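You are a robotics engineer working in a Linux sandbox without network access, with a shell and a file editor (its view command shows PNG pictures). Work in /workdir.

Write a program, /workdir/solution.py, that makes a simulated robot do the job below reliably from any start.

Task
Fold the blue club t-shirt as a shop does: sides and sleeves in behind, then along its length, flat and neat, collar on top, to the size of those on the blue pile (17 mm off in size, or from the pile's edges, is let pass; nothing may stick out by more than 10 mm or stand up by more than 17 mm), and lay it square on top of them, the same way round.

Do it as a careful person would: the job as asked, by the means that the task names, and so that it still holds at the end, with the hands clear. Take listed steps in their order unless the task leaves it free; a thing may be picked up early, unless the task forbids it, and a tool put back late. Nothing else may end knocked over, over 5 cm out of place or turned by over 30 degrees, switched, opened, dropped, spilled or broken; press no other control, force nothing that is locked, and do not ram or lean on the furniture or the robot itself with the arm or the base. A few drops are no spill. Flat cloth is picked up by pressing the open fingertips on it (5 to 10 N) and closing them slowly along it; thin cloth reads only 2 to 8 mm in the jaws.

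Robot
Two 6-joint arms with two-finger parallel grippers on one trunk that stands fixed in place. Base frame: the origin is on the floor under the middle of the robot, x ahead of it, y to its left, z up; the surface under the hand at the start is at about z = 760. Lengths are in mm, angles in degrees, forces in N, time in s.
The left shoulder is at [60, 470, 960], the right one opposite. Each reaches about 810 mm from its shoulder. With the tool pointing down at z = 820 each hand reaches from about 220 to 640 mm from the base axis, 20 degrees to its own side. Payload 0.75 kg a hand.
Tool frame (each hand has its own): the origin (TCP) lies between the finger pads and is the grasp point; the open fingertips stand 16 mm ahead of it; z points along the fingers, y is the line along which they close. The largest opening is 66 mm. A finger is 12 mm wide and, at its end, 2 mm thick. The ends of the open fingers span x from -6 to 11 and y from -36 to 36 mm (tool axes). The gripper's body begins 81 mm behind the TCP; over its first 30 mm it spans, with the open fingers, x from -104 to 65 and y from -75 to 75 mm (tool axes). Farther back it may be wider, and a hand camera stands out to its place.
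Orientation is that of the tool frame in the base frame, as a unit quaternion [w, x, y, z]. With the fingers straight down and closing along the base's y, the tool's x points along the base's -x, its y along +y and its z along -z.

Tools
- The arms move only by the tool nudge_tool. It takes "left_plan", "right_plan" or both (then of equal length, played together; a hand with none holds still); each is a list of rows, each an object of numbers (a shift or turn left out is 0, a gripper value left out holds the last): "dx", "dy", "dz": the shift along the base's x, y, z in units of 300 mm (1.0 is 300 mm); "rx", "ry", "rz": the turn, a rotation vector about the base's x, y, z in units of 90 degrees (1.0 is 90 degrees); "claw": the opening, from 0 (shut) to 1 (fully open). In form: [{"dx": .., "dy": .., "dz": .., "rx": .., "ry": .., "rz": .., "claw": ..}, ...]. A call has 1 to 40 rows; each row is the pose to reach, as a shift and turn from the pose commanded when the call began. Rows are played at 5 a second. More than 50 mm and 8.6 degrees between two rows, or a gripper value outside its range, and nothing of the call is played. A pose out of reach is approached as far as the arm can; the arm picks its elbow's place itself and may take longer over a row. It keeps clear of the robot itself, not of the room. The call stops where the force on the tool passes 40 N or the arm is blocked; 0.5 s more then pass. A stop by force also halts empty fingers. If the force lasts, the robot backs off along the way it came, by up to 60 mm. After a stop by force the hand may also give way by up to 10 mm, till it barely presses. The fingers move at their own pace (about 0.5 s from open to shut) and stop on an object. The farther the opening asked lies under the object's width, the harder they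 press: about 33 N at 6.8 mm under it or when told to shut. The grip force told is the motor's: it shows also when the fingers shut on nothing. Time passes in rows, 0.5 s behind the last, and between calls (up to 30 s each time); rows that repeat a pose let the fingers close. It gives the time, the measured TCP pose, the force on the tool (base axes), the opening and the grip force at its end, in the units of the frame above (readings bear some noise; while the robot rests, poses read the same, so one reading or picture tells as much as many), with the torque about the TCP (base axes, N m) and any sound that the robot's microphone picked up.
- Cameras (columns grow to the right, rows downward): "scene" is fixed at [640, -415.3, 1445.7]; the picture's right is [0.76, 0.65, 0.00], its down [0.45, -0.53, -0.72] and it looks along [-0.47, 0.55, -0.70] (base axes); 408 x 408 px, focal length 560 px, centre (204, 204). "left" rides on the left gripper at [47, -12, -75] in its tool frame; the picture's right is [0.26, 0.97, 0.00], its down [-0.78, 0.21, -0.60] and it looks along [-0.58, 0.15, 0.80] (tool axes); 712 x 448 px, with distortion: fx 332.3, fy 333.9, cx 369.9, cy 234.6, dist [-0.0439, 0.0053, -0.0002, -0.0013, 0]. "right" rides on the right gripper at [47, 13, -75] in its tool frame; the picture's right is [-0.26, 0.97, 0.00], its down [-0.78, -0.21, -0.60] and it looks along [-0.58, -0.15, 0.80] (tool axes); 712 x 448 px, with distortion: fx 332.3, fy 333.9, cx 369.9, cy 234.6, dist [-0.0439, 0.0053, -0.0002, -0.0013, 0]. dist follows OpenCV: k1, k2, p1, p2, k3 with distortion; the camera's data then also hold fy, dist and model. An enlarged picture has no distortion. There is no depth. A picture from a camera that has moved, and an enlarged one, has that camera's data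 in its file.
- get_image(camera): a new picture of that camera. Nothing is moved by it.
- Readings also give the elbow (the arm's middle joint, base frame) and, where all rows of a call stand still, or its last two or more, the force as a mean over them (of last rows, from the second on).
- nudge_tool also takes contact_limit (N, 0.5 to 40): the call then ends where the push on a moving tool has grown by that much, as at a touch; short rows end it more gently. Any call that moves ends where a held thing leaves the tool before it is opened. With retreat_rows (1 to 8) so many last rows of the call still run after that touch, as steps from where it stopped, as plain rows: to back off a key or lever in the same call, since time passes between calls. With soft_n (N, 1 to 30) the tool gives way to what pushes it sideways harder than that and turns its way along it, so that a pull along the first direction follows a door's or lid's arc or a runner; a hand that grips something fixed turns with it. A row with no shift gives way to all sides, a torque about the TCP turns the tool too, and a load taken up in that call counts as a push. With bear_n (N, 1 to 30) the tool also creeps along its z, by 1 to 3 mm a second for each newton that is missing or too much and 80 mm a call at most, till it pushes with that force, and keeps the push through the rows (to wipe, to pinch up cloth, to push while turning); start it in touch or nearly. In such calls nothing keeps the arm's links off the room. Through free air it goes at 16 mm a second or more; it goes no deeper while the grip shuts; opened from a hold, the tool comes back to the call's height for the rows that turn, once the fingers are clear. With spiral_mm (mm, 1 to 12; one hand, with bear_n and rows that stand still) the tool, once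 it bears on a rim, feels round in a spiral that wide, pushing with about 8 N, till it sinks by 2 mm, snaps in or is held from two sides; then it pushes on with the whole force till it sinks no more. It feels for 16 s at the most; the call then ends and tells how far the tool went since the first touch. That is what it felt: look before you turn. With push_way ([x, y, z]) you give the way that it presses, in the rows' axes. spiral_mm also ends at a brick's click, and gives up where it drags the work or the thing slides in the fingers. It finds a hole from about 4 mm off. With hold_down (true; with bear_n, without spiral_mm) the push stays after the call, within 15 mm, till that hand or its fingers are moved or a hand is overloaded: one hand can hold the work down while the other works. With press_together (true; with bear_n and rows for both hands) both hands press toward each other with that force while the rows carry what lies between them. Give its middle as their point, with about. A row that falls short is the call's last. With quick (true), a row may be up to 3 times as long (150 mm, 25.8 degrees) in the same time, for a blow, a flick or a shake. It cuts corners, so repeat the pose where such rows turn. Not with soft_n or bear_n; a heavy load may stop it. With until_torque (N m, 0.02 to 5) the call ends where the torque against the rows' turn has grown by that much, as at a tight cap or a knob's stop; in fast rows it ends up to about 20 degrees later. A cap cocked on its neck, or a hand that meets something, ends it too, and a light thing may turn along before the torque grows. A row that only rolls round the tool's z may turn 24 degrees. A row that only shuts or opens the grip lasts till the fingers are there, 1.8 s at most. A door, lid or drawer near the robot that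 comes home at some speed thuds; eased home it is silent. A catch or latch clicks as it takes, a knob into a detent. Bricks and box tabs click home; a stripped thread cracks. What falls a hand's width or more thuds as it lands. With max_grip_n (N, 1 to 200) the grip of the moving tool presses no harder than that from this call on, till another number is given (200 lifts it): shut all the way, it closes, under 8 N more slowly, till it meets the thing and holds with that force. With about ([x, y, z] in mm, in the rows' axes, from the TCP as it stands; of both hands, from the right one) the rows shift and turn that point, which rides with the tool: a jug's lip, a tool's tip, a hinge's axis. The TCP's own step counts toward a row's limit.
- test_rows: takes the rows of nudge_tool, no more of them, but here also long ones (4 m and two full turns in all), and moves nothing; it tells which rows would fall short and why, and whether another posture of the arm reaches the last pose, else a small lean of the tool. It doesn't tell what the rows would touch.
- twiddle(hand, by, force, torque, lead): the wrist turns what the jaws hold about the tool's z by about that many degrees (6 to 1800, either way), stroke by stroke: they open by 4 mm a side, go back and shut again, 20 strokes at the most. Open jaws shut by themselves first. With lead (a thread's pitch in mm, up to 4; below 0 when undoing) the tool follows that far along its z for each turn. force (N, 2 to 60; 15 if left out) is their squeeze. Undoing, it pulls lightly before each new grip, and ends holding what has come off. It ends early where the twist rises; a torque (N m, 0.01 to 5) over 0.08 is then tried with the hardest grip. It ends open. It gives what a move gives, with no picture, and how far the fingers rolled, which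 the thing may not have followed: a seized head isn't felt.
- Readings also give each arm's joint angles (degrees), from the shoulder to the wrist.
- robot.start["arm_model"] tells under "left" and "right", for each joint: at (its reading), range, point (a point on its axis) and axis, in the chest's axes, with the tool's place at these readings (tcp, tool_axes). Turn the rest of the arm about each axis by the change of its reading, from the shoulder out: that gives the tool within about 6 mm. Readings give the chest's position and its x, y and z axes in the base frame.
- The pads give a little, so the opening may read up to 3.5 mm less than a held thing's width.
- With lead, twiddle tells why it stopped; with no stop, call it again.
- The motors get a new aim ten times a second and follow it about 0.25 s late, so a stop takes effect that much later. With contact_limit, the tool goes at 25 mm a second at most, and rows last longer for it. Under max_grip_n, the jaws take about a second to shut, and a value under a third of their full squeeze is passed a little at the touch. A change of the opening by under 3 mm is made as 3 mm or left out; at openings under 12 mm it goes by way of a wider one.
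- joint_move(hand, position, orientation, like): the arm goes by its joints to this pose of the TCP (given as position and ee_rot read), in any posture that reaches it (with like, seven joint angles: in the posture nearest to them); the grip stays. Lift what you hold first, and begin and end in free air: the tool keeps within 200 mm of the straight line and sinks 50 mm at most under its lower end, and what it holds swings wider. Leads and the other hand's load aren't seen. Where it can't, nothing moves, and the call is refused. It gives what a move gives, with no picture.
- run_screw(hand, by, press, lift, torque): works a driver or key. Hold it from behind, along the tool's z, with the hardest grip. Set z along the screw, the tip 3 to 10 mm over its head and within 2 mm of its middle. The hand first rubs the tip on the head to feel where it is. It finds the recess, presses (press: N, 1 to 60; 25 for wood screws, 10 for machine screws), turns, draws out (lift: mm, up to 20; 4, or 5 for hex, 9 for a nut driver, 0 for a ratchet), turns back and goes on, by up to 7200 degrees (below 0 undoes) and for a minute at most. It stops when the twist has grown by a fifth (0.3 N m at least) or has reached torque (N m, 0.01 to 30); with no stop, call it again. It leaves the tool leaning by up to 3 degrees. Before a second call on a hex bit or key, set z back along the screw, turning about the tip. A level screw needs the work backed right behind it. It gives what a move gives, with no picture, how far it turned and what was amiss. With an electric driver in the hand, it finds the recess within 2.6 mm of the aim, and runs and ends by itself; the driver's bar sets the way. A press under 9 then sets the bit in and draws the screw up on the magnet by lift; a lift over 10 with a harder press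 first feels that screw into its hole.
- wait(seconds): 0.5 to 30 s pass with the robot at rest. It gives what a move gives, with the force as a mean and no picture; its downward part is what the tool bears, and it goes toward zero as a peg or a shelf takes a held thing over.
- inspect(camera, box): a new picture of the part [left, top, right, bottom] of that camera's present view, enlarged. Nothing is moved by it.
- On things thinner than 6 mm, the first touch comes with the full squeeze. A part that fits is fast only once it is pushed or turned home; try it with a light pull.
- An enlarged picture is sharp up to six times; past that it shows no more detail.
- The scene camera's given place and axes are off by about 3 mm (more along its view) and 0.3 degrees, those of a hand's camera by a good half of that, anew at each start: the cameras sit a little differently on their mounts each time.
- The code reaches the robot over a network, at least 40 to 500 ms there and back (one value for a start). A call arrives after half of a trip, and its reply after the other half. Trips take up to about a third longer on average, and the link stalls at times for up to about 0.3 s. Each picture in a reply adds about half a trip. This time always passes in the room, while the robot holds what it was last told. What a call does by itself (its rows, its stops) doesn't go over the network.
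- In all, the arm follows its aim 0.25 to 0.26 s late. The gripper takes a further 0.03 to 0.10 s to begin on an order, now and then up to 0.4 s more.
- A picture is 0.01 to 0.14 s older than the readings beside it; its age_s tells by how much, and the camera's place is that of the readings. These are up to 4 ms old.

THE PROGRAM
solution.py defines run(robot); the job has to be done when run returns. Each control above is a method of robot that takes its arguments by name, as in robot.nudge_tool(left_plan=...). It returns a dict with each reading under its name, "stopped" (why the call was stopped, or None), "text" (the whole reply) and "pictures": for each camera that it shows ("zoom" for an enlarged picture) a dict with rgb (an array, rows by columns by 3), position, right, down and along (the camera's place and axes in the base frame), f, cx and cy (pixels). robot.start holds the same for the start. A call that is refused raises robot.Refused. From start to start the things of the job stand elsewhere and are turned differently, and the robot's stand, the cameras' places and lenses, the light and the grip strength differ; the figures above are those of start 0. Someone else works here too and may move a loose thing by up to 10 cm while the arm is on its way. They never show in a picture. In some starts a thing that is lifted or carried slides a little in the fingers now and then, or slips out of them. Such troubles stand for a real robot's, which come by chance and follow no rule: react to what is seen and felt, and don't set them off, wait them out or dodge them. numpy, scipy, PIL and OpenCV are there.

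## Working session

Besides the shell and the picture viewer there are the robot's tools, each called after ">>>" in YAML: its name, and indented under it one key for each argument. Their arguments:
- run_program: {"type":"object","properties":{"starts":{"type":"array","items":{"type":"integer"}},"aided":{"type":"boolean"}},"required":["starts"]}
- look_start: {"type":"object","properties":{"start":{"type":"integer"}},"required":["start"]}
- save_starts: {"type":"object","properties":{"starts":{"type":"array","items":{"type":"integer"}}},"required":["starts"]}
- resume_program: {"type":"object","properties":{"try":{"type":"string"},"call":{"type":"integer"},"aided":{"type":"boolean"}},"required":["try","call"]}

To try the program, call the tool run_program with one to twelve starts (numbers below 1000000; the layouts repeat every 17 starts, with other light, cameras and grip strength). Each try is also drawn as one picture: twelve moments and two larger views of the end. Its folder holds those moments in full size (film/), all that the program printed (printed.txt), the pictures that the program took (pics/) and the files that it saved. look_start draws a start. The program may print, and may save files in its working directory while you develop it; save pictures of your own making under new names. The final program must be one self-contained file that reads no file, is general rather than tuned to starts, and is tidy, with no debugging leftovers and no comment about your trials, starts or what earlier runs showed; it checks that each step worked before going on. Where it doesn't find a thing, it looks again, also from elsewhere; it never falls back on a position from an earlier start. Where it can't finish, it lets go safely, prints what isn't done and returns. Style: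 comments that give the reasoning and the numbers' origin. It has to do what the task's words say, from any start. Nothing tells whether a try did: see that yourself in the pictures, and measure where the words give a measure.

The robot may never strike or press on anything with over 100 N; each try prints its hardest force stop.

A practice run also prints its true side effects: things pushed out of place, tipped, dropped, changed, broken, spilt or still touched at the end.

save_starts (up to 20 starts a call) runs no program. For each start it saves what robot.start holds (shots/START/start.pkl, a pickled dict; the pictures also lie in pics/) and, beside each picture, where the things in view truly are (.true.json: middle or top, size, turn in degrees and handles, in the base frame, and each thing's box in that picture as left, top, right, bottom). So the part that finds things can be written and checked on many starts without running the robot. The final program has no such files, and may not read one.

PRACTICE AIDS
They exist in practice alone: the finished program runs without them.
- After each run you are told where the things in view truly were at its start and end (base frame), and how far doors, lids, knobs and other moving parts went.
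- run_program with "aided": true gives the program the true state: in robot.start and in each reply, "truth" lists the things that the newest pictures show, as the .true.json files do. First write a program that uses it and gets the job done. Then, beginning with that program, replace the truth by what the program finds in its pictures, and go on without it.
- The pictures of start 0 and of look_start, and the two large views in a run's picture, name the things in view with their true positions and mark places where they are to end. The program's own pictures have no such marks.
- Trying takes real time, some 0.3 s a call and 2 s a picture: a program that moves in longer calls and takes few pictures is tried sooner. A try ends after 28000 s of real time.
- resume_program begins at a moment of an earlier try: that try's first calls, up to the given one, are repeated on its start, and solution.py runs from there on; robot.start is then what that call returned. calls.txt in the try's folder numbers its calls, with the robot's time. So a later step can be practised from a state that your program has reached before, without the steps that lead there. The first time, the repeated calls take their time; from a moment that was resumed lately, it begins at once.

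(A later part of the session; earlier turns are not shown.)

```bash
cd /workdir && sed -n 262,346p src/c_arm.py; cat src/g_pile.py
```

```text
        self.map = None
        self.clock = 0.0

    def pose(self, hand):
        """Where the hand truly is."""
        arm = self.arms[hand]
        return arm.truth_of(arm.tcp, arm.axes, arm.opening)

    def send(self, rows, **options):
        """One call of the arms' tool; the rows are aims, for each hand."""
        arguments = {}
        for hand in rows[0]:
            start = self.arms[hand].aim
            arguments[hand + "_plan"] = plan = []
            for pose in (row[hand] for row in rows):
                values = np.r_[(pose.tip - start.tip) / 300, rotvec(pose.axes @ start.axes.T) / (np.pi / 2)]
                plan.append(dict(zip(("dx", "dy", "dz", "rx", "ry", "rz"), map(float, values))))
                if pose.opening is not None:
                    plan[-1]["claw"] = float(np.clip(pose.opening / JAWS, 0, 1))
        return self.call(self.robot.nudge_tool, **arguments, **options)

    def call(self, tool, **arguments):
        try:
            reply = tool(**arguments)
        except self.robot.Refused as refusal:
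            raise Trouble("a move was refused: %s" % refusal)
        self.clock = reply["clock"]
        for arm in self.arms.values():
            arm.read(reply)
        return reply

    def swing(self, hand, pose):
        """Go by the joints, into the usual posture: the way out for a wrist that has wound up against an end."""
        arm = self.arms[hand]
        x, y, z, w = map(float, Rotation.from_matrix(pose.axes).as_quat())
        straight = bearing(pose.tip - arm.shoulder)
        self.call(self.robot.joint_move, hand=hand, position=(pose.tip - pose.axes @ TIP).tolist(), orientation=[w, x, y, z],
                  like=[-straight, 15, 0, 70, 0, 95, wrap(pose.facing() - straight)])
        arm.aim, arm.unsure = arm.likely_aim(False), True

    def play(self, plans, fine=False, **options):
        """Play rows of true poses, as many for each hand. Fine moves go on from the last one's error."""
        arms = {hand: self.arms[hand] for hand in plans}
        wanted = [{hand: Pose(*arms[hand].reading_for(pose), pose.opening) for hand, pose in zip(plans, poses)}
                  for poses in zip(*plans.values())]
        while wanted:
            offsets = {hand: arm.rest if fine else arm.offset for hand, arm in arms.items()}
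            aims = [arm.aims_for([row[hand] for row in wanted], offsets[hand]) for hand, arm in arms.items()]
            rows, served, last = [], [], {hand: arm.aim for hand, arm in arms.items()}
            for index, poses in enumerate(zip(*aims)):   # no step may pass 50 mm or 8.6 degrees
                row = dict(zip(arms, poses))
                parts = max(last[hand].steps_to(row[hand], 49.5, 8.5) for hand in arms)
                rows += [{hand: last[hand].toward(row[hand], (i + 1) / parts) for hand in arms} for i in range(parts)]
                served += [index] * (parts - 1) + [index + 1]
                last = row
            reply = self.send(rows[:40], **options)
            # A row that falls short is the call's last; that hand's aim is then as far as it has got.
            short = dict(re.findall(r"(left|right) hand out of reach[^:]*: row (\d+)", reply["text"]))
            end = min([len(rows), 40] + [int(row) for row in short.values()]) - 1
            done = max(served[end], served[end - 1] * (end > 0) + bool(short))
            for hand, arm in arms.items():
                aim = Pose(rows[end][hand].tip, rows[end][hand].axes)
                if reply["stopped"] or hand in short or norm(aim.tip - arm.tcp - offsets[hand][:3]) > 40:
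                    aim = arm.likely_aim(reply["stopped"])
                # Only a free arm tells its usual error, and the first moves tell most.
                free = arm.opening > 20 and not fine and done == len(wanted)
                trust = 1.0 if arm.unsure and not (short or reply["stopped"]) else max(0.25, 1 / (1.3 + arm.moves)) * free
                arm.arrived(aim, offsets[hand], trust)
                arm.unsure = hand in short or arm.unsure and bool(short)
            if reply["stopped"]:
                raise Trouble("a move was stopped: %s" % reply["stopped"])
            goal, wanted = wanted[done - 1], wanted[done:]
            if done and any(norm(goal[hand].tip - arm.tcp) > 45 for hand, arm in arms.items()):
                raise Trouble("an arm has fallen short")

    def reachable(self, poses, linked):
        """The poses as the arms can take them. Linked hands hold one cloth: where one falls short, both give way."""
        for _ in range(3):
            near = {hand: self.arms[hand].within_reach(pose) for hand, pose in poses.items()}
            short = max((near[hand].tip - poses[hand].tip for hand in poses), key=norm)
            if not linked or norm(short) < 1:
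                break
            poses = {hand: pose.shifted(short, pose.opening) for hand, pose in poses.items()}
        if len(near) == 2:   # where the hands come close, the left one leans out of the way
            left, right = near["left"], near["right"]

# ---------------------------------------------------------------- the pile

SHARPEST = 0.24   # degrees a millimetre: two fingertips steer the pile round a radius of 240 mm


def pushed(poses, face, length, turn):
    """Where piles (rows of x, y, angle) get by an arc; `face` is the push's way from the collar's, in degrees."""
    way = np.radians(poses[..., 2] + face + turn / 2)
    return poses + np.stack(np.broadcast_arrays(length * np.cos(way), length * np.sin(way), turn), -1)


def points_of(poses, points):
    """Points of the pile for each of many poses: an array of poses by points by x and y."""
    cos, sin = (f(np.radians(poses[:, 2:])) for f in (np.cos, np.sin))
    d, n = np.asarray(points, float).T
    return np.stack([poses[:, :1] + d * cos - n * sin, poses[:, 1:2] + d * sin + n * cos], -1)


def push_spot(poses, face, gap):
    """Where the fingertips stand to push these piles, so far off their side."""
    way = np.radians(poses[..., 2] + face)
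    half = np.where(face % 180, PILE_WIDTH, PILE_LENGTH) / 2 + 8   # the lower shirt stands out a little
    return poses[..., :2] - np.stack([np.cos(way), np.sin(way)], -1) * np.expand_dims(half + gap, -1)


def least_lean(outward, loaded):
    """The fingertips lead a push. Where it goes toward the shoulder (`outward` is the cosine) they may trail,
    which gives more reach, unless the hand would then meet the shirt on the pile."""
    return 10.0 if loaded else np.minimum(30.0 * outward, 10.0)


def pose_of(frame):
    return np.r_[frame.origin, wrap(frame.angle)]


class Mover(Folder):
    """Slides the pile to where both hands reach it, and back."""

    home = None   # the pile's x, y and angle before the first push

    def overreach(self, poses, face, loaded):
        """By how much these pushes are out of reach of level fingertips; tilted, one would push the upper shirt alone."""
        left, way = self.rig.arms["left"], np.radians(poses[:, 2] + face)
        arm, way = push_spot(poses, face, 0) - left.shoulder[:2], np.c_[np.cos(way), np.sin(way)]
        along = np.sum(arm * way, 1)
        leans = np.radians(least_lean(along / np.linalg.norm(arm, axis=1), loaded)), np.radians(45)
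        back = np.clip(along, *((left.hand + TIP[2]) * np.sin(lean) for lean in leans))
        return np.maximum(np.linalg.norm(arm - way * back[:, None], axis=1) - (left.upper + left.fore - 14), 0)

    def push(self, face, length, turn):
        """Push the pile along an arc with both open fingertips, low on one of its sides."""
        rig, start, left = self.rig, pose_of(self.pile), self.rig.arms["left"]

        def place(share, gap):
            pile = pushed(start, face, length * share, turn * share)
            return push_spot(pile, face, gap), pile[2] + face

        # Pushing toward its own shoulder the hand goes backward, as the wrist can't roll that far.
        turns = [wrap(way - bearing(spot - left.shoulder[:2])) for spot, way in (place(share, 0) for share in (0, 0.5, 1))]
        backward = np.abs(turns).max() > 125
        # The tips must meet the lower shirt, or the upper one slides on it. Pushing outward, the soft arm sags.
        lowest = max(3.0, 5 + 5 * heading(turns[1])[0])

        def behind(share, gap, height):
            spot, way = place(share, gap)
            leans = np.array(sorted(np.arange(least_lean(heading(turns[1])[0], self.loaded), 46, 2.0), key=lambda lean: abs(lean - 20)))
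            axes = tool_axes(way + 180 * backward, -leans if backward else leans)
            return {"left": Pose(at(spot, height), axes[np.argmax(np.minimum(left.spare(at(spot, height), axes), 0))], JAWS)}

        def low():
            """The height for the hand's present tilt, after a look at the cover."""
            located = rig.look("left").located
            print('DBG low', located, rig.pose("left").tip, round(lowest, 1), round(33 * rig.pose("left").axes[2, 1], 1))  #D
            return lowest + JAWS / 2 * abs(rig.pose("left").axes[2, 1])

        done = 0.0
        self.set_pile(None)   # it is no obstacle now
        with suppress(Trouble):   # if the push is stopped, the next look at the pile tells how far it has got
            rig.go(behind(0, 35, 120), behind(0, 35, 55))
            low()
            rig.go(behind(0, 35, 24), step=12)
            height = low()
            rig.settle({"left": behind(0, 28, height + 1)["left"].tip}, 2, 1)
            for part in np.array_split(np.linspace(0, 1, 2 + int(length / 20)), 1 + int(length / 80)):
                rig.go(*(behind(share, 0, height) for share in part), step=8, fine=True)
                height, done = low(), part[-1]
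        end = pushed(start, face, length * done, turn * done)
        print('DBG pushed', face, length, turn, end, 'done', done)  #D
        self.set_pile(Frame(end[:2], end[2]))
        back = np.r_[-heading(end[2] + face), 0.0]
        rig.go(*({"left": rig.pose("left").shifted(back * away + UP * up)} for away, up in ((22, 8), (35, 120))))
        self.see_pile()

    def next_push(self, miss, right_bound, faces):
        """The first of the one or two pushes that leave the least `miss` (mm, for rows of poses). The pile is
        kept on the table, left of `right_bound`, and no farther out than it stood, where other things lie."""
        box = mirrored([(-111, 92), (111, 92)])
        farthest = points_of(self.home[None], box)[..., 0].max() + 10

        def trespass(poses):
            x, y = points_of(poses, box).T
            return 5 * np.max([self.edge + 8 - x.min(0), x.max(0) - farthest, right_bound - y.min(0), 0 * x[0]], 0)

        legs = np.array([(face, length, length * SHARPEST * steer) for face in faces
                         for length in np.arange(0, 310, 10.0) for steer in np.linspace(-1, 1, 9 if length else 1)])
        sides, moved = legs[:, 0], legs[:, 1] > 0

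        def outcomes(pose):
            """Where each leg takes the pile from this pose, and what it costs."""
            ends = pushed(pose, *legs.T)
            far = np.maximum(*(self.overreach(poses, sides, self.loaded) for poses in (np.broadcast_to(pose, ends.shape), ends)))
            return ends, 0.02 * legs[:, 1] + 0.05 * np.abs(legs[:, 2]) + moved * (9 + np.maximum(far - 10, 0)) + trespass(ends)

        first, costs = outcomes(pose_of(self.pile))
        for i in np.flatnonzero(moved):
            ends, more = outcomes(first[i])
            costs[i] += np.min(more + miss(ends))
        return legs[moved][np.argmin(costs[moved])]

    def fetch_pile(self):
        """Bring the pile within the right hand's reach, about square to the robot and clear of the shirt."""
        shoulder, shirt = self.rig.arms["right"].shoulder[:2], self.sight.points[:, 1].max()

        def miss(poses, slack=0.0):
            far = 0.8 * (np.linalg.norm(points_of(poses, [(112, -80)])[:, 0] - shoulder, axis=1) - 740)
            near = 255 - points_of(poses, mirrored([(-140, 78)]))[..., 0].min(1)
            askew = 3 * (np.abs(wrap(poses[:, 2] - 2)) - 3)
            stranded = 0.9 * self.overreach(poses, 90, True)   # the left hand has to get behind it again
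            return np.maximum(np.array([far, near, askew, stranded]) - slack, 0).sum(0)

        self.see_pile()
        if self.home is None:
            self.home = pose_of(self.pile)
        for pushes in range(6):
            if miss(pose_of(self.pile)[None], 26.0)[0] <= 0:
                return
            if pushes < 5:
                self.push(*self.next_push(miss, shirt + 30, SIDES))
        raise Trouble("the pile could not be brought within reach")

    def bring_home(self):
        """Slide the pile back to where it stood; it is not pushed at its collar, where the shirt would ruck up."""
        def miss(poses):
            return np.linalg.norm(poses[:, :2] - self.home[:2], axis=1) + 1.2 * np.abs(wrap(poses[:, 2] - self.home[2]))

        for pushes in range(7):
            if self.home is None or miss(pose_of(self.pile)[None])[0] <= 26 + 2 * pushes:
                return
            if pushes < 6:
                try:
                    self.push(*self.next_push(miss, -100.0, (0, 90, 270)))
                except Trouble:
                    self.park()
                    self.see_pile()
        raise Trouble("the pile could not be slid back")
```

```bash
cd /workdir && cat src/h_stack.py; cat src/dbg.py
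```

```text
# ---------------------------------------------------------------- onto the pile

# The pile's shirts reach so far from their middle toward the collar, the left, the fold and the right (mm).
PILE_REACH = np.array([114.0, 94.0, 114.0, 94.0])
SHIRT_THICKNESS = PILE_TOP / 2
# A picture that shows none of what is sought may also end in an empty array or a fit that fails.
MISHAPS = (Trouble, ValueError, IndexError, cv2.error)


class Stacker(Mover):
    """Lays the folded shirt on the pile, and checks it there."""

    def stack(self):
        """Hang the packet by the corners of its fold and lay it on the pile, toward the robot, with the collar trailing."""
        packets = []

        def choose():
            frame, length = self.packet(slack=10.0)
            packets.append((frame, length))
            ns = self.sides(frame, (25, 35, 45)).mean(0) + (18, -18)
            spots = [frame((np.median(self.end(frame, 0, -1, n * np.linspace(0.55, 1, 7))) + 13, n)) for n in ns]
            # On so thick a packet the fingertips ride up, and by 7 mm away from their shoulder.
            spots = [spot + 7 * unit(self.rig.arms[hand].shoulder[:2] - spot) for hand, spot in zip(HANDS, spots)]
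            print('DBG spots', frame.local(spots).round().tolist())  #D
            return self.stances({hand: (spot, frame.angle + 90) for hand, spot in zip(HANDS, spots)},
                                wrap(self.pile.angle + 180 - frame.angle) + 35, 90)

        def carry(*places, **options):
            self.rig.go(*(hold.cupped(frame, d, n, *rest) for frame, d, *rest in places), linked=True, **options)
            self.check_hold(HANDS)

        self.packet()
        self.fetch_pile()
        self.survey(8.0)
        snapshot(self, 'ready')  #D
        self.take(choose, both(42.0), 1.0, 1.0)
        lying, length = packets[-1]
        hold = Hold(self, lying)
        # The pinch that lies farther in has less cloth below it: that hand stays lower, and nearer the collar.
        n, ahead, free = hold.n + (-2, 2), hold.d - hold.d.mean(), length - 8
        print('DBG flip hold', hold.d, hold.n, 'length', length)  #D
        # The frame of the landing: from the fingertips' last place, away from the collar.
        laid = Frame(self.pile((hold.d.mean() + 11 - length / 2, 0)), self.pile.angle + 180)
        middle = Frame((lying((0.3 * free, 0)) + laid((-free, 0))) / 2, lying.angle + wrap(laid.angle - lying.angle) / 2)
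        high = PILE_TOP + free + 20 - ahead
        carry((lying, hold.d, 45), (lying, 0.17 * free + 0.7 * ahead, 0.6 * free - 0.7 * ahead), (lying, 0.28 * free, 0.9 * free - ahead),
              (lying, 0.3 * free, high), (middle, 0, high, 1, 20), (laid, -225, high - 4, 1, 20), step=22, stay=2)
        dbg_hang(self, 'hang')  #D
        way = (-235, 205, 1), (-228, 165, 1), (-190, 150, 1), (-130, 128, 1), (-75, 95, 1), (-30, 55, 0.5), (0, 19, 0.2)
        carry(*((laid, d - ahead * max(1 + d / 200, 0), PILE_TOP + height - ahead * min(height / 200, 1), cup, 20)
                for d, height, cup in way), step=18)
        print('DBG landed', {h: (self.pile.local(self.rig.pose(h).tip), self.rig.pose(h).tip[2] - 802, self.rig.pose(h).axes[:, 2], round(self.rig.pose(h).facing())) for h in HANDS})  #D
        dbg_hang(self, 'landed', at(self.pile((-60, 0)), 60), 150)  #D
        self.loaded = True
        self.rig.grip(both(22.0))
        self.rig.go(*({hand: self.rig.pose(hand).shifted(np.r_[laid.axes[0] * out, up], 30.0) for hand in HANDS}
                      for out, up in ((12, 5), (26, 10), (40, 18), (50, 35), (52, 90))), step=14, fine=True)

    def examine(self):
        """The shirt on the pile, seen twice from above and from both sides."""
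        rig, pile, left = self.rig, self.pile, self.rig.arms["left"]
        park, views = outlook(OVER_PILE)["right"], []
        for turn in (-125, 0):
            rig.go({"left": left.gaze(at(pile.origin, PILE_TOP + 25), turn, -26, 400), "right": park})
            views += self.look(["left"])
        low = at((self.edge + 130, min(pile.origin[1] - 300, -60)), 40)
        low = Pose(low, tool_axes(bearing(pile.origin - low[:2]), 38), JAWS)
        rig.go({"left": Pose(at(pile((0, 270)), 230), tool_axes(pile.angle - 100, 15), JAWS), "right": low.shifted(UP * 150, JAWS)})
        views += self.look(HANDS)
        rig.go({"right": low})
        views += self.look(["right"])
        rig.go({"right": low.shifted(UP * 150, JAWS)}, {"right": park})
        exam_report(self, views)  #D
        return Stacked(views, pile)

    def nudge(self, way, along, start, end):
        """Push the shirt on the pile in by one edge, from `start` to `end`; `way` points out of that edge."""
        rig, pile, out = self.rig, self.pile, heading(way)
        straight = bearing(pile(out * end) - rig.arms["left"].shoulder[:2])
        facing = straight + wrap(2 * (pile.angle + way - straight)) / 2

        def beside(far, above=0.0):
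            return {"left": Pose(at(pile(out * (far + 7) + across(out) * along), PILE_TOP + 4 + above), tool_axes(facing), 56.0)}

        end -= 15   # the cloth gives by that much before it slides
        rig.go(beside(start + 18, 85))
        rig.look("left")
        rig.go(beside(start + 16))
        rig.settle({"left": beside(start + 10)["left"].tip}, 1.5, 1)
        rig.go(beside(end), step=8, fine=True)
        rig.settle({"left": beside(end)["left"].tip}, 1.5, 1)
        print('DBG nudged', way, along, start, end, pile.local(rig.pose("left").tip), rig.pose("left").tip[2] - 760)  #D
        rig.go(beside(end + 14, 4), beside(start + 10, 85), fine=True)

    def square_up(self):
        """Check the shirt on the pile against the task's measures; where it lies off the middle, push it there."""
        # The pictures are good to some millimetres, which are kept in hand till time gets short.
        margin = 4.0 if self.rig.clock < 0.6 * LAST_ROUND else 0.0
        for nudges in range(3):
            seen = self.examine()
            if seen.askew is None or abs(seen.askew) > 20:
                raise Trouble("the shirt's print does not lie as the pile's does")
            if seen.height > SHIRT_THICKNESS + 25 - margin:
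                raise Trouble("the shirt stands up by %.0f mm" % (seen.height - SHIRT_THICKNESS))
            over = seen.reach - PILE_REACH
            # How far each side is to go in. The collar can't be pushed: it would ruck up.
            shifts = np.maximum((over - np.roll(over, 2)) / 2, over - 6) * (0, 1, 1, 1)
            side = np.argmax(shifts)
            if nudges == 2 or shifts[side] < 5:
                break
            way = SIDES[side]
            self.nudge(way, np.clip(seen.farthest(way), -55, 55) * (way != 180), seen.reach[side], seen.reach[side] - shifts[side])
        sizes = over[:2] + over[2:]
        if max(sizes.max(), over.max() + 1) > 19 - margin or min(sizes.min(), over.min()) < 1.5 * margin - 16:
            raise Trouble("the shirt's edges are off the pile's by %s mm" % over)
        if seen.tags.max() > 12 - margin or abs(seen.askew) > 12 - margin:
            raise Trouble("the shirt does not lie neat and square")

    def recover(self):
        """After a mishap: let go, take the hands away, and see where things are."""
        self.put_down()
        self.park()
        if not self.loaded:
            with suppress(Trouble):
                self.see_pile()
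        self.survey()
        snapshot(self, 'trouble', state=False)  #D

    def work(self):
        """Do the steps in turn. Each begins by checking that the shirt lies as it needs it, so a step that has
        failed is tried once more; after that the shirt is spread again."""
        steps = (self.open_up, self.fold_near, self.fold_far, self.fold_hem, self.stack, self.square_up)
        step, failed, upset = 0, None, False
        step = getattr(self, 'first', 0)  #D
        while step < len(steps):
            try:
                if upset:
                    self.recover()
                upset = False
                steps[step]()
                step += 1
            except MISHAPS as mishap:
                print("%s: %s" % (steps[step].__name__.replace("_", " "), mishap))
                dbg_trouble(mishap)  #D
                upset = True
                if step >= 2 and failed != step:
                    failed = step
                elif self.late():
                    raise
                else:
                    step, failed = int(step >= 2), None


def run(robot):
    job = Stacker(robot)
    try:
        job.look_round()
        job.work()
    except MISHAPS as mishap:
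        print("Not done: the shirt does not lie folded on the pile as asked (%s)." % mishap)
        job.put_down()
    try:
        job.bring_home()
    except MISHAPS as mishap:
        print("Not done: the pile is not back in its place (%s)." % mishap)
    with suppress(Trouble):
        job.park()

import pickle, time, os
np.set_printoptions(precision=1, suppress=True, linewidth=160)
_LOG = dict(n=0, t0=time.time(), truth=None, clock=0)
class Spy:
    def __init__(s, robot):
        s._r = robot; s.start = robot.start; s.Refused = robot.Refused; s.calls = 0
        _LOG['truth'] = robot.start.get('truth')
    def __getattr__(s, name):
        fn = getattr(s._r, name)
        def call(**kw):
            t = time.time(); r = fn(**kw); s.calls += 1; _LOG['calls'] = _LOG.get('calls', 0) + 1
            if r.get('truth'): _LOG['truth'] = r['truth'] + [t for t in _LOG['truth'] or [] if t['name'] not in [u['name'] for u in r['truth']]]
            if 'left_position' in r:
                _LOG['clock'] = r['clock']
                hs = [h for h in HANDS if h + '_plan' in kw] or HANDS
                extra = [l for l in r['text'].split('\n') if not l.startswith(('left_', 'right_', 'chest', 'clock', 'left joints', 'right joints'))]
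                opts = {k: v for k, v in kw.items() if not k.endswith('_plan')}
                print(f"   #{_LOG['calls']} t={r['clock']} real={time.time()-t:.0f} n={len(kw.get(hs[0]+'_plan', []))} {opts or ''}",
                      *[f"{h[0]}:{r[h+'_position']} w={r[h+'_grip_width']} F={r[h+'_ft_force']}" for h in hs], ' | '.join(extra)[:260], *([r[h+'_joint angles'] for h in hs] if 'out of reach' in r['text'] else []))
            return r
        return call
def shirt_truth():
    for t in _LOG['truth'] or []:
        if t['name'].startswith('blue'): return t
def save_state(name, obj):
    pickle.dump((obj, _LOG.get('calls', 0)), open(name + '.pkl', 'wb'))
def save_top(name, views, marks=(), height=0.0):
    im, _ = top_view(views, height)
    im = np.ascontiguousarray(im[..., ::-1])
    for k, p in enumerate(marks):
        c = tuple(np.int32(np.round(to_cells(p))))
        cv2.circle(im, c, 3, [(0,255,0),(0,255,255),(255,0,255),(255,255,0),(255,255,255)][k % 5], -1)
    im = np.ascontiguousarray(im[::-1, ::-1])
    for y in range(-700, 700, 100): cv2.putText(im, str(y), (int(999 - (y + 810) / CELL) - 12, 515), 0, 0.35, (255, 255, 255), 1)
    for x in range(200, 900, 100): cv2.putText(im, str(x), (200, int(519 - (x - 150) / CELL) + 4), 0, 0.35, (255, 255, 255), 1)
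    cv2.imwrite(name + '.png', im[40:, 195:930])

def dump_rig(rig, name='state', **extra):
    d = dict(sum=rig.map.sum, weight=rig.map.weight, model=_LOG['model'], calls=_LOG.get('calls', 0), extra=extra,
             arms={h: dict(a.__dict__, aim=a.aim.__dict__) for h, a in rig.arms.items()})
    pickle.dump(d, open(name + '.pkl', 'wb')); print('state', name, 'after call', d['calls'])
def new_rig(robot, path=None):
    robot = Spy(robot)
    if path is None:
        _LOG['model'] = {k: robot.start[k] for k in ('arm_model', 'chest position')}
        return Rig(robot)
    d = pickle.load(open(path, 'rb'))
    _LOG['model'] = d['model']; _LOG['calls'] = d['calls']
    st = dict(robot.start)
    if 'left_position' not in st: st = dict(robot.wait(seconds=0.5))
    st.update(d['model']); robot.start = st
    rig = Rig(robot)
    rig.map = TableMap.__new__(TableMap); rig.map.sum, rig.map.weight = d['sum'], d['weight']
    for h, a in d['arms'].items():
        if isinstance(a, dict): rig.arms[h].__dict__.update(a); rig.arms[h].aim = Pose(**a['aim'])
        else: rig.arms[h].sightings, rig.arms[h].moves, rig.arms[h].aim = a[0], a[1], Pose(*a[2])
    rig.extra = d['extra']
    return rig
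def dump_views(name, views, **extra):
    pickle.dump(([v.__dict__ for v in views], _LOG['truth'], extra), open(name + '.views', 'wb'))
def start_no():
    import re
    m = re.search(r'start(\d+)', os.getcwd()); return int(m.group(1)) if m else -1
import builtins
_F = open('log.txt', 'a', buffering=1) if os.path.basename(os.getcwd()) != 'workdir' else None
def print(*a, **k): builtins.print(*a, **k, file=_F)
```

```bash
cd /workdir && cat src/d_sight.py; cat xlib.py
```

```text
# ---------------------------------------------------------------- what lies on the table

BLUE = 0.15   # the shirts' blueness is over 0.3 even in shade; that of the cover and the print is under 0.05

# Shapes are in mm: (toward the collar, to the left of that). The pile's were measured on its top shirt.
PILE_TOP = 42.0
PILE_LENGTH, PILE_WIDTH = 222.0, 180.0
SIDES = (0, 90, 180, 270)   # the ways to the collar, the left, the fold and the right


def mirrored(half):
    """A whole outline from its left half."""
    half = np.array(half, float)
    return np.vstack([half, half[::-1] * (1, -1)])


PILE_OUTLINE = mirrored([(-110, 70), (-102, 83), (-75, 87), (80, 90), (90, 84), (99, 61), (108, 50), (98, 20)])
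PILE_PRINT = mirrored([(-80, 12), (-55, 12), (2, 36)])


def cells_in(polygon):
    mask = np.zeros(GRID_SHAPE, np.uint8)
    cv2.fillPoly(mask, [np.int32(np.round(to_cells(polygon) * 8))], 1, shift=3)
    return mask > 0


def sample(image, xy):
    """Values of a top view at table points."""
    cells = to_cells(xy)
    return ndimage.map_coordinates(image.astype(np.float32), [cells[..., 1], cells[..., 0]], order=1, mode="nearest")


def depth_in(mask):
    """Distance from the mask's rim in mm, positive inside."""
    inside, outside = (np.minimum(cv2.distanceTransform(m.astype(np.uint8), cv2.DIST_L2, 5), 999) for m in (mask, ~mask))
    return np.where(mask, inside - 0.5, 0.5 - outside) * CELL


def largest_part(mask):
    count, labels, stats, _ = cv2.connectedComponentsWithStats(mask.astype(np.uint8))
    return labels == 1 + np.argmax(stats[1:, cv2.CC_STAT_AREA]) if count > 1 else mask


def along_rim(polygon, spacing=6.0):
    """Evenly spaced points on a polygon."""
    pieces = zip(polygon, np.roll(polygon, -1, 0))
    return np.vstack([np.linspace(a, b, max(1, int(norm(b - a) / spacing)), endpoint=False) for a, b in pieces])


class Frame:
    """A place on the table with a heading in degrees."""

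    def __init__(self, origin, angle):
        self.origin, self.angle = np.array(origin, float), float(angle)
        self.axes = np.array([heading(angle), across(heading(angle))])

    def __call__(self, points):
        return self.origin + np.asarray(points, float) @ self.axes

    def local(self, xy):
        return (np.asarray(xy, float)[..., :2] - self.origin) @ self.axes.T


def search_shape(evidence, polygons, rim):
    """The frame in which a shape (an outline, then its holes) covers most of the evidence (-1 to 1) and
    least of it lies just outside the points of its `rim`; with the share that agrees."""
    coarse = 4
    small = cv2.resize(evidence.astype(np.float32), None, fx=1 / coarse, fy=1 / coarse, interpolation=cv2.INTER_AREA)
    size, middle = CELL * coarse, (polygons[0].min(0) + polygons[0].max(0)) / 2
    half = int(np.linalg.norm(polygons[0] - middle, axis=1).max() / size) + 6
    best = (-np.inf, None)
    for angle in range(0, 360, 4):
        turned = Frame((half, half), angle)
        body, band = np.zeros((2, 2 * half + 1, 2 * half + 1), np.uint8)
        cv2.fillPoly(body, [np.int32(np.round(turned((p - middle) / size)[:, ::-1] * 8)) for p in polygons], 1, shift=3)
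        band[tuple(np.int32(np.round(turned((rim - middle) / size))).T)] = 1
        weights = np.float32(np.where(grow(band, 3), 2.0 * body - 1, 0.3 * body))
        scores = cv2.filter2D(small, -1, weights / np.abs(weights).sum(), borderType=cv2.BORDER_CONSTANT)
        _, score, _, cell = cv2.minMaxLoc(scores)
        if score > best[0]:
            place = Frame(from_cells((np.array(cell) + 0.5) * coarse - 0.5), angle)
            best = (score, Frame(place(-middle), angle))
    return best


def snap(frame, points, mask, seen, scale=3.0):
    """Move a frame till its points lie on the mask's rim; points far from the rim count little."""
    depth, known = depth_in(mask), shrink(seen, 3)

    def moved(x):
        return Frame(frame.origin + x[:2] * 10, frame.angle + x[2] * 3)

    points = points[sample(known, frame(points)) > 0.5]
    if len(points) < 10:
        return frame
    return moved(least_squares(lambda x: sample(depth, moved(x)(points)), np.zeros(3), loss="cauchy",
                               f_scale=scale, diff_step=None, x_scale=1.0, jac="3-point").x)


def follow(frame, outline, views, height, shifts, turns=(0,)):
    """The frame moved by one of these shifts and turns to where the views show the outline, and the misfit in mm."""
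    blue, seen = blue_in(views, height)
    depth, known = depth_in(ndimage.binary_fill_holes(shrink(grow(blue, 3), 3))), shrink(seen, 3)
    found = []
    for turn in turns:
        points = Frame((0, 0), frame.angle + turn)(outline) + frame(shifts)[:, None]
        off = np.where(sample(known, points) > 0.5, np.minimum(np.abs(sample(depth, points)), 8), 4).mean(1)
        off += 0.005 * np.linalg.norm(shifts, axis=1)
        found.append((off.min(), Frame(frame(shifts[np.argmin(off)]), frame.angle + turn)))
    return min(found, key=lambda fit: fit[0])[::-1]


def table_edge(views):
    """The x at which the red cover begins; the table's edge runs along y."""
    colours, seen = top_view(views)
    colours = colours.astype(np.float32) + 5
    red = (colours[..., 0] > 2 * colours[..., 1]) & (colours[..., 0] > 1.6 * colours[..., 2])
    middle = np.abs(GRID_XY[0, :, 1] - 150) < 350
    share = red[:, middle].sum(1) / np.maximum(seen[:, middle].sum(1), 50)
    covered = np.flatnonzero(ndimage.minimum_filter1d(share, 15, origin=-7) > 0.04)
    if not len(covered):
        raise Trouble("the table's edge is not in view")
    return float(GRID_XY[covered[0], 0, 0])


def blue_in(views, height):
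    """Where the views show blue at this height, and where they show anything."""
    colours, seen = top_view(views, height)
    return (blueness(cv2.GaussianBlur(colours, (0, 0), 0.8)) > BLUE) & seen, seen


def find_pile(views):
    """The frame of the pile's top shirt, by its outline and its print; None if it is not in view."""
    blue, seen = blue_in(views, PILE_TOP - 5)
    score, frame = search_shape(2.0 * blue - seen, [PILE_OUTLINE, PILE_PRINT], np.vstack([along_rim(PILE_OUTLINE), along_rim(PILE_PRINT)]))
    print('DBG pile score', round(score, 2))  #D
    if score < 0.6:   # the pile scores 0.62 to 0.85, other blue shapes less
        return None
    solid = ndimage.binary_fill_holes(shrink(grow(blue, 5), 5))
    return snap(frame, along_rim(PILE_OUTLINE), solid, seen)


def find_loaded_pile(views, last):
    """The frame of the pile with the shirt on it, near its last one; None if it is not there."""
    outline = along_rim(mirrored([(-112, 80), (-104, 92), (85, 94), (106, 60)]), 8)
    frame, misfit = follow(last, outline, views, PILE_TOP + 8, np.mgrid[-114:115:3, -114:115:3].reshape(2, -1).T, range(-21, 22, 3))
    print('DBG loaded misfit', round(misfit, 1))  #D
    return frame if misfit < 5.2 else None


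class Sight:
    """The loose shirt from above: its outline, and its print."""

    def __init__(self, views, pile, height=6.0):
        self.views, self.height = views, height
        votes = np.zeros(GRID_SHAPE, np.float32)
        self.seen = np.zeros(GRID_SHAPE, bool)
        for view in views:
            colours, seen, coarse = view.from_above(height)
            if pile is not None:
                seen &= ~self.behind(pile, view, height)
            tint = blueness(cv2.GaussianBlur(colours, (0, 0), 0.8))
            # A raised fold hides the cover from one side only, so red that is seen outweighs blue.
            # Grey may be cover, but also print, deep shade or an arm.
            light = colours.max(2)
            blue = tint > BLUE * np.clip(light / 70, 0.35, 1)   # in deep shade all colours fade
            vote = np.where(blue, 1.0, np.where(tint < -0.25, -4.0, -0.9 * (light > 60)))
            votes += seen * vote / np.maximum(coarse, 0.7) ** 3
            self.seen |= seen
        self.blue = grow(shrink(votes > 0, 1), 1)
        # The print is white: gaps of its size within the blue are cloth too.
        self.cloth = ndimage.binary_fill_holes(largest_part(shrink(grow(self.blue, 4), 4)))
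        self.area = self.cloth.sum() * CELL ** 2
        self.points = GRID_XY[self.cloth].astype(float)
        self.depth = depth_in(self.cloth)

    @staticmethod
    def behind(pile, view, height):
        """The cells that the pile hides from a camera; its lower shirt may stand out by 15 mm."""
        corners = pile(mirrored([(-PILE_LENGTH / 2 - 12, PILE_WIDTH / 2 + 15), (PILE_LENGTH / 2 + 15, PILE_WIDTH / 2 + 15)]))
        above = view.place[2] - TABLE_Z
        shadow = view.place[:2] + (corners - view.place[:2]) * (above - height) / (above - PILE_TOP)
        return cells_in(cv2.convexHull(np.float32(np.vstack([corners, shadow])))[:, 0])

    def inner(self, depth):
        if self.depth.max() < 15:
            raise Trouble("the shirt is not in view")
        return self.points[sample(self.depth, self.points) > depth]

    def tip(self, way, inset=15.0):
        """The spot just inside the cloth's farthest end in this direction, and the way that end points."""
        inner = self.inner(4)
        end = inner[np.argmax(inner @ way)]
        near = self.points[np.linalg.norm(self.points - end, axis=1) < 40]
        out = unit(end - near.mean(0))
        return end - out * (inset - 5), out

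    def corner(self, near, out, radius):
        """The cloth's corner that points toward `out`, within `radius` of `near`; None if there is none."""
        inner = self.inner(3)
        inner = inner[np.linalg.norm(inner - near, axis=1) < radius + 8]
        corner = inner[np.argmax(inner @ out)] + out * 4 if len(inner) else None
        return corner if len(inner) and norm(corner - near) < radius else None

    def ends(self):
        """The two tips that lie farthest apart, the left one first."""
        hull = cv2.convexHull(np.float32(self.inner(0)))[:, 0].astype(float)
        gaps = hull[:, None] - hull
        way = unit(gaps[np.unravel_index(np.argmax(np.linalg.norm(gaps, axis=2)), gaps.shape[:2])])
        way = way * np.sign(way[1] or 1)
        return self.tip(way), self.tip(-way)

    def reach(self, point, way, most=70.0):
        """How far the cloth goes on from a point in this direction; negative if it ends before the point."""
        steps = np.arange(-most, most, 0.5)
        inside = sample(self.depth, point + np.outer(steps, way)) > 0
        return float(steps[np.flatnonzero(inside)[-1]]) if inside.any() else -most

    def agrees(self, view, pile, spot):
        """Whether a closer picture still shows the cloth round this spot where it was."""
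        close = Sight([view], pile)
        zone = close.seen & self.seen & (np.linalg.norm(GRID_XY - spot[:2].astype(np.float32), axis=2) < 90)
        wrong = zone & ((close.blue & (self.depth < -14)) | (~close.blue & shrink(self.blue, 8)))
        return wrong.sum() < 0.12 * zone.sum() + 30


# The shirt as it lies flat, from the middle of its hem; measured on pictures of it.
SHIRT = mirrored([(0, 157), (242, 159), (236, 200), (315, 248), (372, 165), (408, 72), (424, 53), (412, 35)])
SHIRT_PRINT = mirrored([(200, 55), (228, 55), (322, 45)])
SHIRT_LENGTH, SHIRT_SIDE = 424.0, 157.0
SLEEVE_TIP = SHIRT[3]


def cut(polygon, point, away):
    """What is left of a polygon when all beyond `point`, in the direction `away`, is taken off."""
    beyond = (polygon - point) @ np.asarray(away, float)
    kept = []
    for a, b, over_a, over_b in zip(polygon, np.roll(polygon, -1, 0), beyond, np.roll(beyond, -1)):
        if over_a <= 0:
            kept.append(a)
        if over_a * over_b < 0:
            kept.append(a + (b - a) * over_a / (over_a - over_b))
    return np.array(kept)


def between(left, right):
    """The shirt between two lines along it."""
    return cut(cut(SHIRT, (0, left), (0, 1)), (0, right), (0, -1))


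class Lie:
    """Where a flat part of the shirt lies. Only its true edges are fitted, unless it is `whole`."""

    def __init__(self, sight, part, whole=False):
        rim = along_rim(part)
        rim = rim[[whole or cv2.pointPolygonTest(np.float32(SHIRT), tuple(point), True) < 1.5 for point in rim]]
        _, frame = search_shape(2.0 * sight.cloth - sight.seen, [part], rim)
        self.frame = frame = snap(frame, rim, sight.cloth, sight.seen)
        self.misfit = float(np.minimum(np.abs(sample(sight.depth, frame(rim))), 15).mean())
        # Only the front bears a print.
        self.front = (cells_in(frame(SHIRT_PRINT)) & sight.cloth & ~sight.blue).sum() * CELL ** 2 > 200


def flat_side(sight):
    """The lie of a sleeve with its shoulder and the collar, and its side (1 or -1); None if none lies flat."""
    part = np.vstack([SHIRT[1:11], [(380, -60), (330, 10), (260, 110)]])
    lie, side = min(((Lie(sight, part * (1, side)), side) for side in (1, -1)), key=lambda known: known[0].misfit)
    print('DBG side', round(lie.misfit, 1), side, lie.front, round(lie.frame.angle))  #D
    return (lie, side) if lie.misfit < 3.8 else None   # mm; true fits are off by 1 to 3.5, false ones by 4 and more


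class Stacked:
    """The shirt on the pile, in the pile's frame: what is left of the room above the pile when each view has
    cut away all that isn't blue in it. The first view is from straight above."""

    STEP = 2.0
    HEIGHTS = np.arange(PILE_TOP + 10, PILE_TOP + 71, STEP)

    def __init__(self, views, pile):
        grid = np.dstack(np.mgrid[-180:181:self.STEP, -160:161:self.STEP])
        points = np.float32([np.dstack([pile(grid), np.full(grid.shape[:2], TABLE_Z + height)]) for height in self.HEIGHTS])
        solid = np.ones(points.shape[:3], bool)
        for view in views:
            colours = cv2.GaussianBlur(view.rgb, (0, 0), 0.7)
            pixels = np.ascontiguousarray(view.project(points).reshape(-1, grid.shape[1], 2), np.float32)
            # Of all that is blue in the picture, the shirt is what most of the room just above the pile shows.
            labels, count = ndimage.label(grow(shrink(blueness(colours) > BLUE * np.clip(colours.max(2) / 70, 0.35, 1), 1), 1))
            shown = cv2.remap(np.float32(labels), pixels[:len(grid)], None, cv2.INTER_NEAREST)[np.abs(grid).max(2) < PILE_WIDTH / 2]
            body = labels == 1 + np.argmax(np.bincount(np.int32(shown), minlength=count + 2)[1:])
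            free = np.uint8(view.clear & ~ndimage.binary_fill_holes(shrink(grow(body, 5), 5)))
            if view is not views[0] and body.any():   # from the side, the print may lie on the skyline
                cv2.fillConvexPoly(free, cv2.convexHull(cv2.findNonZero(np.uint8(body))), 0)
            solid &= cv2.remap(free, pixels, None, cv2.INTER_NEAREST).reshape(solid.shape) == 0
        foot = largest_part(grow(shrink(solid[0], 2), 2))
        core = grow(shrink(foot, 9), 9)   # without what is narrower than 36 mm
        if core.sum() * self.STEP ** 2 < 0.6 * PILE_LENGTH * PILE_WIDTH:
            raise Trouble("the shirt does not cover the pile")
        self.points = grid[foot]
        # How far it reaches toward the collar, the left, the fold and the right; and how much of that is a mere tag.
        self.reach = np.array([(self.points @ heading(way)).max() for way in SIDES])
        self.tags = self.reach - [(grid[core] @ heading(way)).max() for way in SIDES]
        self.height = float(np.sort(solid.cumprod(0).sum(0)[foot])[-20] - 1) * self.STEP + 10
        colours, _ = top_view(views[:1], PILE_TOP + 30)
        red, green, blue = (sample(colours[..., i], pile(self.points)) + 8 for i in range(3))
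        inner = shrink(foot, 8)[foot]
        cork = inner & (red > 1.6 * blue) & (green > 0.6 * red)
        self.cork = np.median(self.points[cork], 0) if cork.sum() * self.STEP ** 2 > 150 else None
        feathers = self.points[inner & (red > 0.7 * blue) & ~cork]
        if self.cork is not None:
            feathers = feathers[(np.linalg.norm(feathers - self.cork, axis=1) < 100) & (feathers[:, 0] > self.cork[0])]
        # The way that the printed shuttlecock points is the way to the collar.
        self.askew = bearing(feathers.mean(0) - self.cork) if self.cork is not None and len(feathers) * self.STEP ** 2 > 1200 else None

    def farthest(self, way):
        """Where along this side the shirt reaches out most."""
        out = self.points @ heading(way)
        return float((self.points[out > out.max() - 5] @ across(heading(way))).mean())
def pile_truth():
    T=sorted([t for t in _LOG['truth'] or [] if t['name'].startswith('folded')],key=lambda t:-t['centre'][2])
    return [(np.array(t['centre'][:2]),t['yaw']+90,t['tilt'],t['centre'][2]) for t in T]
def snapshot(b,name,marks=(),lines=(),state=True):
    """top picture + views + resumable state"""
    s=b.sight; t=shirt_truth(); name='%04d_%s'%(_LOG['clock'],name)
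    tm=(t['own_corners']+[t['neck']]) if t else []
    if t: print(name,'truth',np.array(tm).tolist(),'top',t['top_z'],'open',t['lies_open'])
    im,_=top_view(s.views,6); im=np.ascontiguousarray(im[...,::-1])
    for c in cv2.findContours(s.cloth.astype(np.uint8),cv2.RETR_EXTERNAL,cv2.CHAIN_APPROX_SIMPLE)[0]: cv2.polylines(im,[c],True,(0,255,255),1)
    for l in lines: cv2.polylines(im,[np.int32(np.round(to_cells(np.array(l))))],True,(255,0,255),1)
    for k,p in enumerate(tm): cv2.circle(im,tuple(np.int32(np.round(to_cells(np.array(p))))),3,[(0,255,0),(0,255,255),(255,0,255),(255,255,0),(255,255,255)][k%5],-1)
    for p in marks: cv2.drawMarker(im,tuple(np.int32(np.round(to_cells(np.array(p))))),(0,0,255),cv2.MARKER_CROSS,9,2)
    r0=int((b.edge-70-150)/CELL); im=np.ascontiguousarray(im[r0:r0+400,110:760][::-1,::-1])
    cv2.putText(im,f"{start_no()} {name} e={b.edge:.0f} t={_LOG['clock']:.0f}",(4,392),0,0.6,(0,255,255),1)
    cv2.imwrite(name+'.png',im)
    dump_views(name,s.views,edge=b.edge,pile=(b.pile.origin,b.pile.angle))
    if state:
        rig=b.rig
        d=dict(sum=rig.map.sum,weight=rig.map.weight,model=_LOG['model'],calls=_LOG.get('calls',0),edge=b.edge,more=dict(loaded=b.loaded,home=b.home,spreads=b.spreads),pile=(b.pile.origin,b.pile.angle),views=[v.__dict__ for v in s.views],truth=_LOG['truth'],
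               arms={h:dict(a.__dict__,aim=a.aim.__dict__,pile=None) for h,a in rig.arms.items()})
        pickle.dump(d,open(name+'.pkl','wb')); print('state',name,'after call',d['calls'])
def new_bench(robot,path=None,cls=None):
    robot=Spy(robot); cls=cls or Bench
    if path is None:
        _LOG['model']={k:robot.start[k] for k in ('arm_model','chest position')}
        b=cls(robot); b.look_round(); return b
    d=pickle.load(open(path,'rb')); _LOG['model']=d['model']; _LOG['calls']=d['calls']; _LOG['truth']=d['truth']
    st=dict(robot.start)
    if 'left_position' not in st: st=dict(robot.wait(seconds=0.5))
    st.update(d['model']); robot.start=st
    b=cls.__new__(cls); b.rig=rig=Rig(robot); b.edge=d['edge']; b.loaded=False; b.__dict__.update(d.get('more',{})); _LOG['clock']=rig.clock=st['clock']
    rig.map=TableMap.__new__(TableMap); rig.map.sum,rig.map.weight=d['sum'],d['weight']
    for h,a in d['arms'].items(): rig.arms[h].__dict__.update(a); rig.arms[h].aim=Pose(**a['aim'])
    b.set_pile(Frame(*d['pile'])); V=[]
    for x in d['views']: v=View.__new__(View); v.__dict__.update(x); V.append(v)
    b.sight=Sight(V,b.pile)
    return b
def zoom(b,name,p,half=230):
    v=View(b.rig.robot.start['pictures']['scene'],'scene') if 'scene' in b.rig.robot.start.get('pictures',{}) else View(b.rig.robot.get_image(camera='scene')['pictures']['scene'],'scene')
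    c=v.project(np.array(p,float)); r=half*560/norm(np.array(p)-v.place)
    c=np.clip(c,r,408-r) if r<204 else np.array([204,204]); r=min(r,204)
    im=b.rig.robot.inspect(camera='scene',box=[int(c[0]-r),int(c[1]-r),int(c[0]+r),int(c[1]+r)])['pictures']['zoom']['rgb']
    im=np.ascontiguousarray(np.asarray(im)[...,::-1]); cv2.putText(im,f"{start_no()} {name}",(4,im.shape[0]-8),0,0.8,(0,255,255),2); cv2.imwrite('z_'+name+'.png',im)
def dbg_hang(b,name,p=None,half=170):
    if p is None: p=np.mean([b.rig.pose(h).tip for h in HANDS],0); p[2]=(p[2]+TABLE_Z+20)/2
    name='%04d_%s'%(_LOG['clock'],name); zoom(b,name,p,half)
    t=shirt_truth()
    if t: print(name,'own',np.array(t['own_corners']+[t['neck']]).astype(int).tolist(),'top',t['top_z'],'w',[b.rig.arms[h].opening for h in HANDS])
def dbg_trouble(e):
    print('TROUBLE t=%d'%_LOG['clock'],repr(e))
    if not isinstance(e,Trouble):
        import traceback; print(traceback.format_exc())
def shirt_report(b,name):
    t=shirt_truth()
    if not t: return
    F=Frame(*pile_truth()[0][:2])
    print(name,'pile',pile_truth(),'seen',pose_of(b.pile),'home',b.home); print(name,'corners',F.local(np.array(t['corners'])).round().tolist(),'own',F.local(np.array(t['own_corners'])).round().tolist(),'neck',F.local(np.array(t['neck'])),'top',t['top_z']-802)
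def exam_report(b,V):
    name='%04d_exam'%_LOG['clock']; dump_views(name,V,edge=b.edge,pile=(b.pile.origin,b.pile.angle)); F=b.pile; top=-1
    try:
        S=Stacked(V,F); top=S.height
        print('EXAM',name,'reach',S.reach,'tags',S.tags,'h',S.height,'cork',S.cork,'askew',S.askew and round(S.askew,1),'far',[round(S.farthest(w)) for w in SIDES],'located',[int(v.located) for v in V])
    except Trouble as e: print('EXAM',name,e)
    t=shirt_truth(); shirt_report(b,name)
    if t: F=Frame(*pile_truth()[0][:2]); top=t['top_z']-802
    im,_=top_view(V[:2],62); im=np.ascontiguousarray(im[...,::-1])
    M=np.float32([to_cells(F((150,150))),to_cells(F((150,-150))),to_cells(F((-150,150)))])
    im=cv2.warpAffine(im,cv2.getAffineTransform(M,np.float32([(0,0),(450,0),(0,450)])),(450,450),flags=cv2.INTER_CUBIC)
    cv2.rectangle(im,(int(1.5*(150-94.5)),int(1.5*(150-114.5))),(int(1.5*(150+94.5)),int(1.5*(150+114.5))),(0,255,255),1)
    cv2.putText(im,f"{start_no()} {name} top={top:.0f}",(4,442),0,0.6,(0,255,255),2)
    c=at(b.pile.origin,55); R=[]
    for v in (V[2],V[4]):
        a=unit(c-v.place); r=unit(np.cross(a,UP)); dn=np.cross(a,r); X,Y=np.meshgrid(np.linspace(-170,170,450),np.linspace(-85,85,225))
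        R.append(cv2.remap(v.rgb,np.float32(v.project(c+X[...,None]*r+Y[...,None]*dn)),None,cv2.INTER_CUBIC)[...,::-1])
    cv2.imwrite(name+'.png',np.hstack([im,np.vstack(R)]))
    if len(V)==5 and b.rig.map is not None: snapshot(b,'onpile')
```

```bash
cd /workdir && cat t54.py; cat t50.py; cat t51.py; cat fake.py; cat t52.py
```

```text
exec(open('fake.py').read())
import builtins
from multiprocessing import Pool
LAY={0:(294,572,216,1),1:(242,445,362,29),4:(244,464,293,-27),7:(243,476,192,-13),8:(244,517,263,17),9:(292,474,309,-24),10:(296,503,250,-5),12:(294,488,257,18),13:(342,594,359,26),14:(292,577,222,-17),15:(342,566,253,-5),16:(291,532,238,-26)}
b=fake('runs/056_start57/0223_strip.pkl')
def off(p,r): return '--' if not p else '%2d'%max(abs(wrap(2*(q.facing()-r))/2) for q in p.values())
def one(k):
    e,px,py,a=LAY[k]; b.set_pile(Frame((px,py),a)); out='%2d e%d lb%3d'%(k,e,b.left_bound())
    for y in (-33,0,20,35,50):
        r=[]
        for dx in (-25,0,15):
            x=max(e+117,415)+dx; G=Frame((x,y),-90-dx/6); F=Frame((x-8,y+3),-87-dx/8)
            r.append(off(b.stances({'left':(G((14,149)),G.angle),'right':(G((310,240)),G.angle)}),G.angle)+'/'+off(b.stances({h:(F((12,n)),F.angle+90) for h,n in zip(HANDS,(68,-68))}),F.angle+90))
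        out+=' | %3d: '%y+' '.join(r)
    return out
for r in Pool(2).map(one,LAY): builtins.print(r)
exec(open('fake.py').read())
import builtins
from multiprocessing import Pool
def one(f):
    global print
    L=[]; print=lambda *a,**k:L.append(' '.join(map(str,a)))
    b=fake(f); h=b.half_folded(); fs=b.far_side(); r=''
    if h:
        try: b.fold_far(); r='far ok '+' | '.join(re.sub(r"[{}']|left|right|:",'',l[l.index('spare'):l.index('gap')+7]) for l in L if 'spare' in l)[-130:]
        except Trouble as e: r=str(e)
    return f[14:-4],[l[4:60] for l in L if l.startswith(('DBG half','DBG side','DBG sec'))][:3],bool(h),bool(fs),r
J=sorted(glob.glob('runs/050_*/*_turn.pkl'))
for r in Pool(2).map(one,J): builtins.print(*r)
exec(open('fake.py').read())
import builtins,io
from multiprocessing import Pool
def one(f):
    global print
    L=[]; print=lambda *a,**k:L.append(' '.join(map(str,a)))
    b=fake(f); b.fetch_pile=lambda:None; b.packet_=b.packet; b.packet=lambda slack=0:b.packet_(30)
    try: b.stack()
    except Trouble as e: return str(e)
    k=[i for i,l in enumerate(L) if 'flip hold' in l][0]
    return str(pose_of(b.pile).round())+' '+' | '.join(re.sub(r"[{}']|left|right|:",'',l[l.index('spare'):]) for l in L[k:] if 'spare' in l and 'n=1 ' not in l)
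J=sorted(glob.glob('runs/050_*/*_ready.pkl'))
for j,r in zip(J,Pool(2).map(one,J)): builtins.print(j[14:17],r)
# offline: a perfect robot, to check paths
exec(open('off.py').read())
exec(open('src/dbg.py').read().split('import builtins')[0]); exec(open('xlib.py').read())
class Fake:
    Refused=ZeroDivisionError
        d=pickle.load(open(path,'rb')); s.st={'clock':0,'text':'','stopped':None}
        for h in HANDS:
            a=d['arms'][h]; s.put(h,a['tcp'],a['axes'],66)
        s.start=dict(s.st); s.rows=0
    def put(s,h,p,ax,w):
        x,y,z,q=Rotation.from_matrix(ax).as_quat(); s.st.update({h+'_position':np.round(p,1).tolist(),h+'_ee_rot':[q,x,y,z],h+'_grip_width':w,h+'_joint angles':[0]*7,h+'_ft_force':0})
    def nudge_tool(s,**k):
        worst={}; T={}
        for h in HANDS:
            if h+'_plan' in k:
                a=B.rig.arms[h]; T[h]=[]
                for r in k[h+'_plan']:
                    p=a.aim.tip+300*np.array([r['dx'],r['dy'],r['dz']]); ax=rot(np.array([r['rx'],r['ry'],r['rz']])*np.pi/2)@a.aim.axes
                    T[h].append((p+ax@TIP,ax)); worst[h]=min(worst.get(h,99),round(float(a.spare(p+ax@TIP,ax[None])[0]),1))
                w=r.get('claw'); s.put(h,p,ax,s.st[h+'_grip_width'] if w is None else max(w*66,3))
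        g=min(gaps(l[0],l[1][None],r[0],r[1][None])[0,0] for l,r in zip(T['left'],T['right'])) if len(T)==2 else 999
        n=len(next(iter(T.values()))); s.st['clock']+=0.2*n+0.7
        s.st['text']='spare %s gap %d '%(worst,g)+' '.join('%s f%d l%d'%(h[0],Pose(*T[h][-1]).facing(),np.degrees(np.arccos(min(1,-T[h][-1][1][2,2])))) for h in T)
        return dict(s.st)
def fake(path):
    global B,PLAY,dbg_hang,snapshot,dump_views,exam_report,shirt_report
    PLAY=PLAY*0; dump_views=dbg_hang=snapshot=exam_report=shirt_report=lambda *a,**k:None
    B=b=new_bench(Fake(path),path,Stacker)
    for a in b.rig.arms.values(): a.sightings=[]; a.offset=a.rest=np.zeros(6); a.strain=np.zeros(3); a.aim=Pose(a.tcp,a.axes)
    b.rig.look=lambda h:b.sight.views[0]; Sight.agrees=lambda *a:True
    b.survey=lambda *a:b.rig.go(outlook(OVER_SHIRT,0.9*max(0.0,b.edge-240)))
    b.look=lambda h:[]; b.see_pile=lambda:b.rig.go({'left':b.rig.arms['left'].gaze(at(b.pile.origin,42),-40,-15,420)})
    return b
import re,glob,sys
for d in sorted(glob.glob('runs/042_start*')+glob.glob('runs/050_start*')+glob.glob('runs/056_start*')):
    L=[l for l in open(d+'/log.txt') if not l.startswith('   #')]
    for i,l in enumerate(L):
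        if l.startswith('DBG far'):
            p=[x for x in L[:i] if x.startswith('DBG pinch')][-1]; h=[x for x in L[:i] if x.startswith('DBG half')][-1]
            lo=[x for x in L[i:] if x.startswith('DBG lowered')][:1]; s=[x for x in L[i:] if x.startswith('DBG strip')][:1]
            if not s: continue
            f=lambda x:re.sub(r'\s+',' ',re.search(r"'left': \(array\((.*?)\), 'right",x).group(1).replace(')',''))
            print(d[5:],'| half',re.sub(r'\s+',' ',h[9:].replace('False','').strip()),'|',re.sub(r'\s+',' ',l[13:].strip()),'| pin',f(p),'| low',f(lo[0]) if lo else '','| W',re.search(r'widths \[(\S+)\s+(\S+)',s[0]).groups())
```

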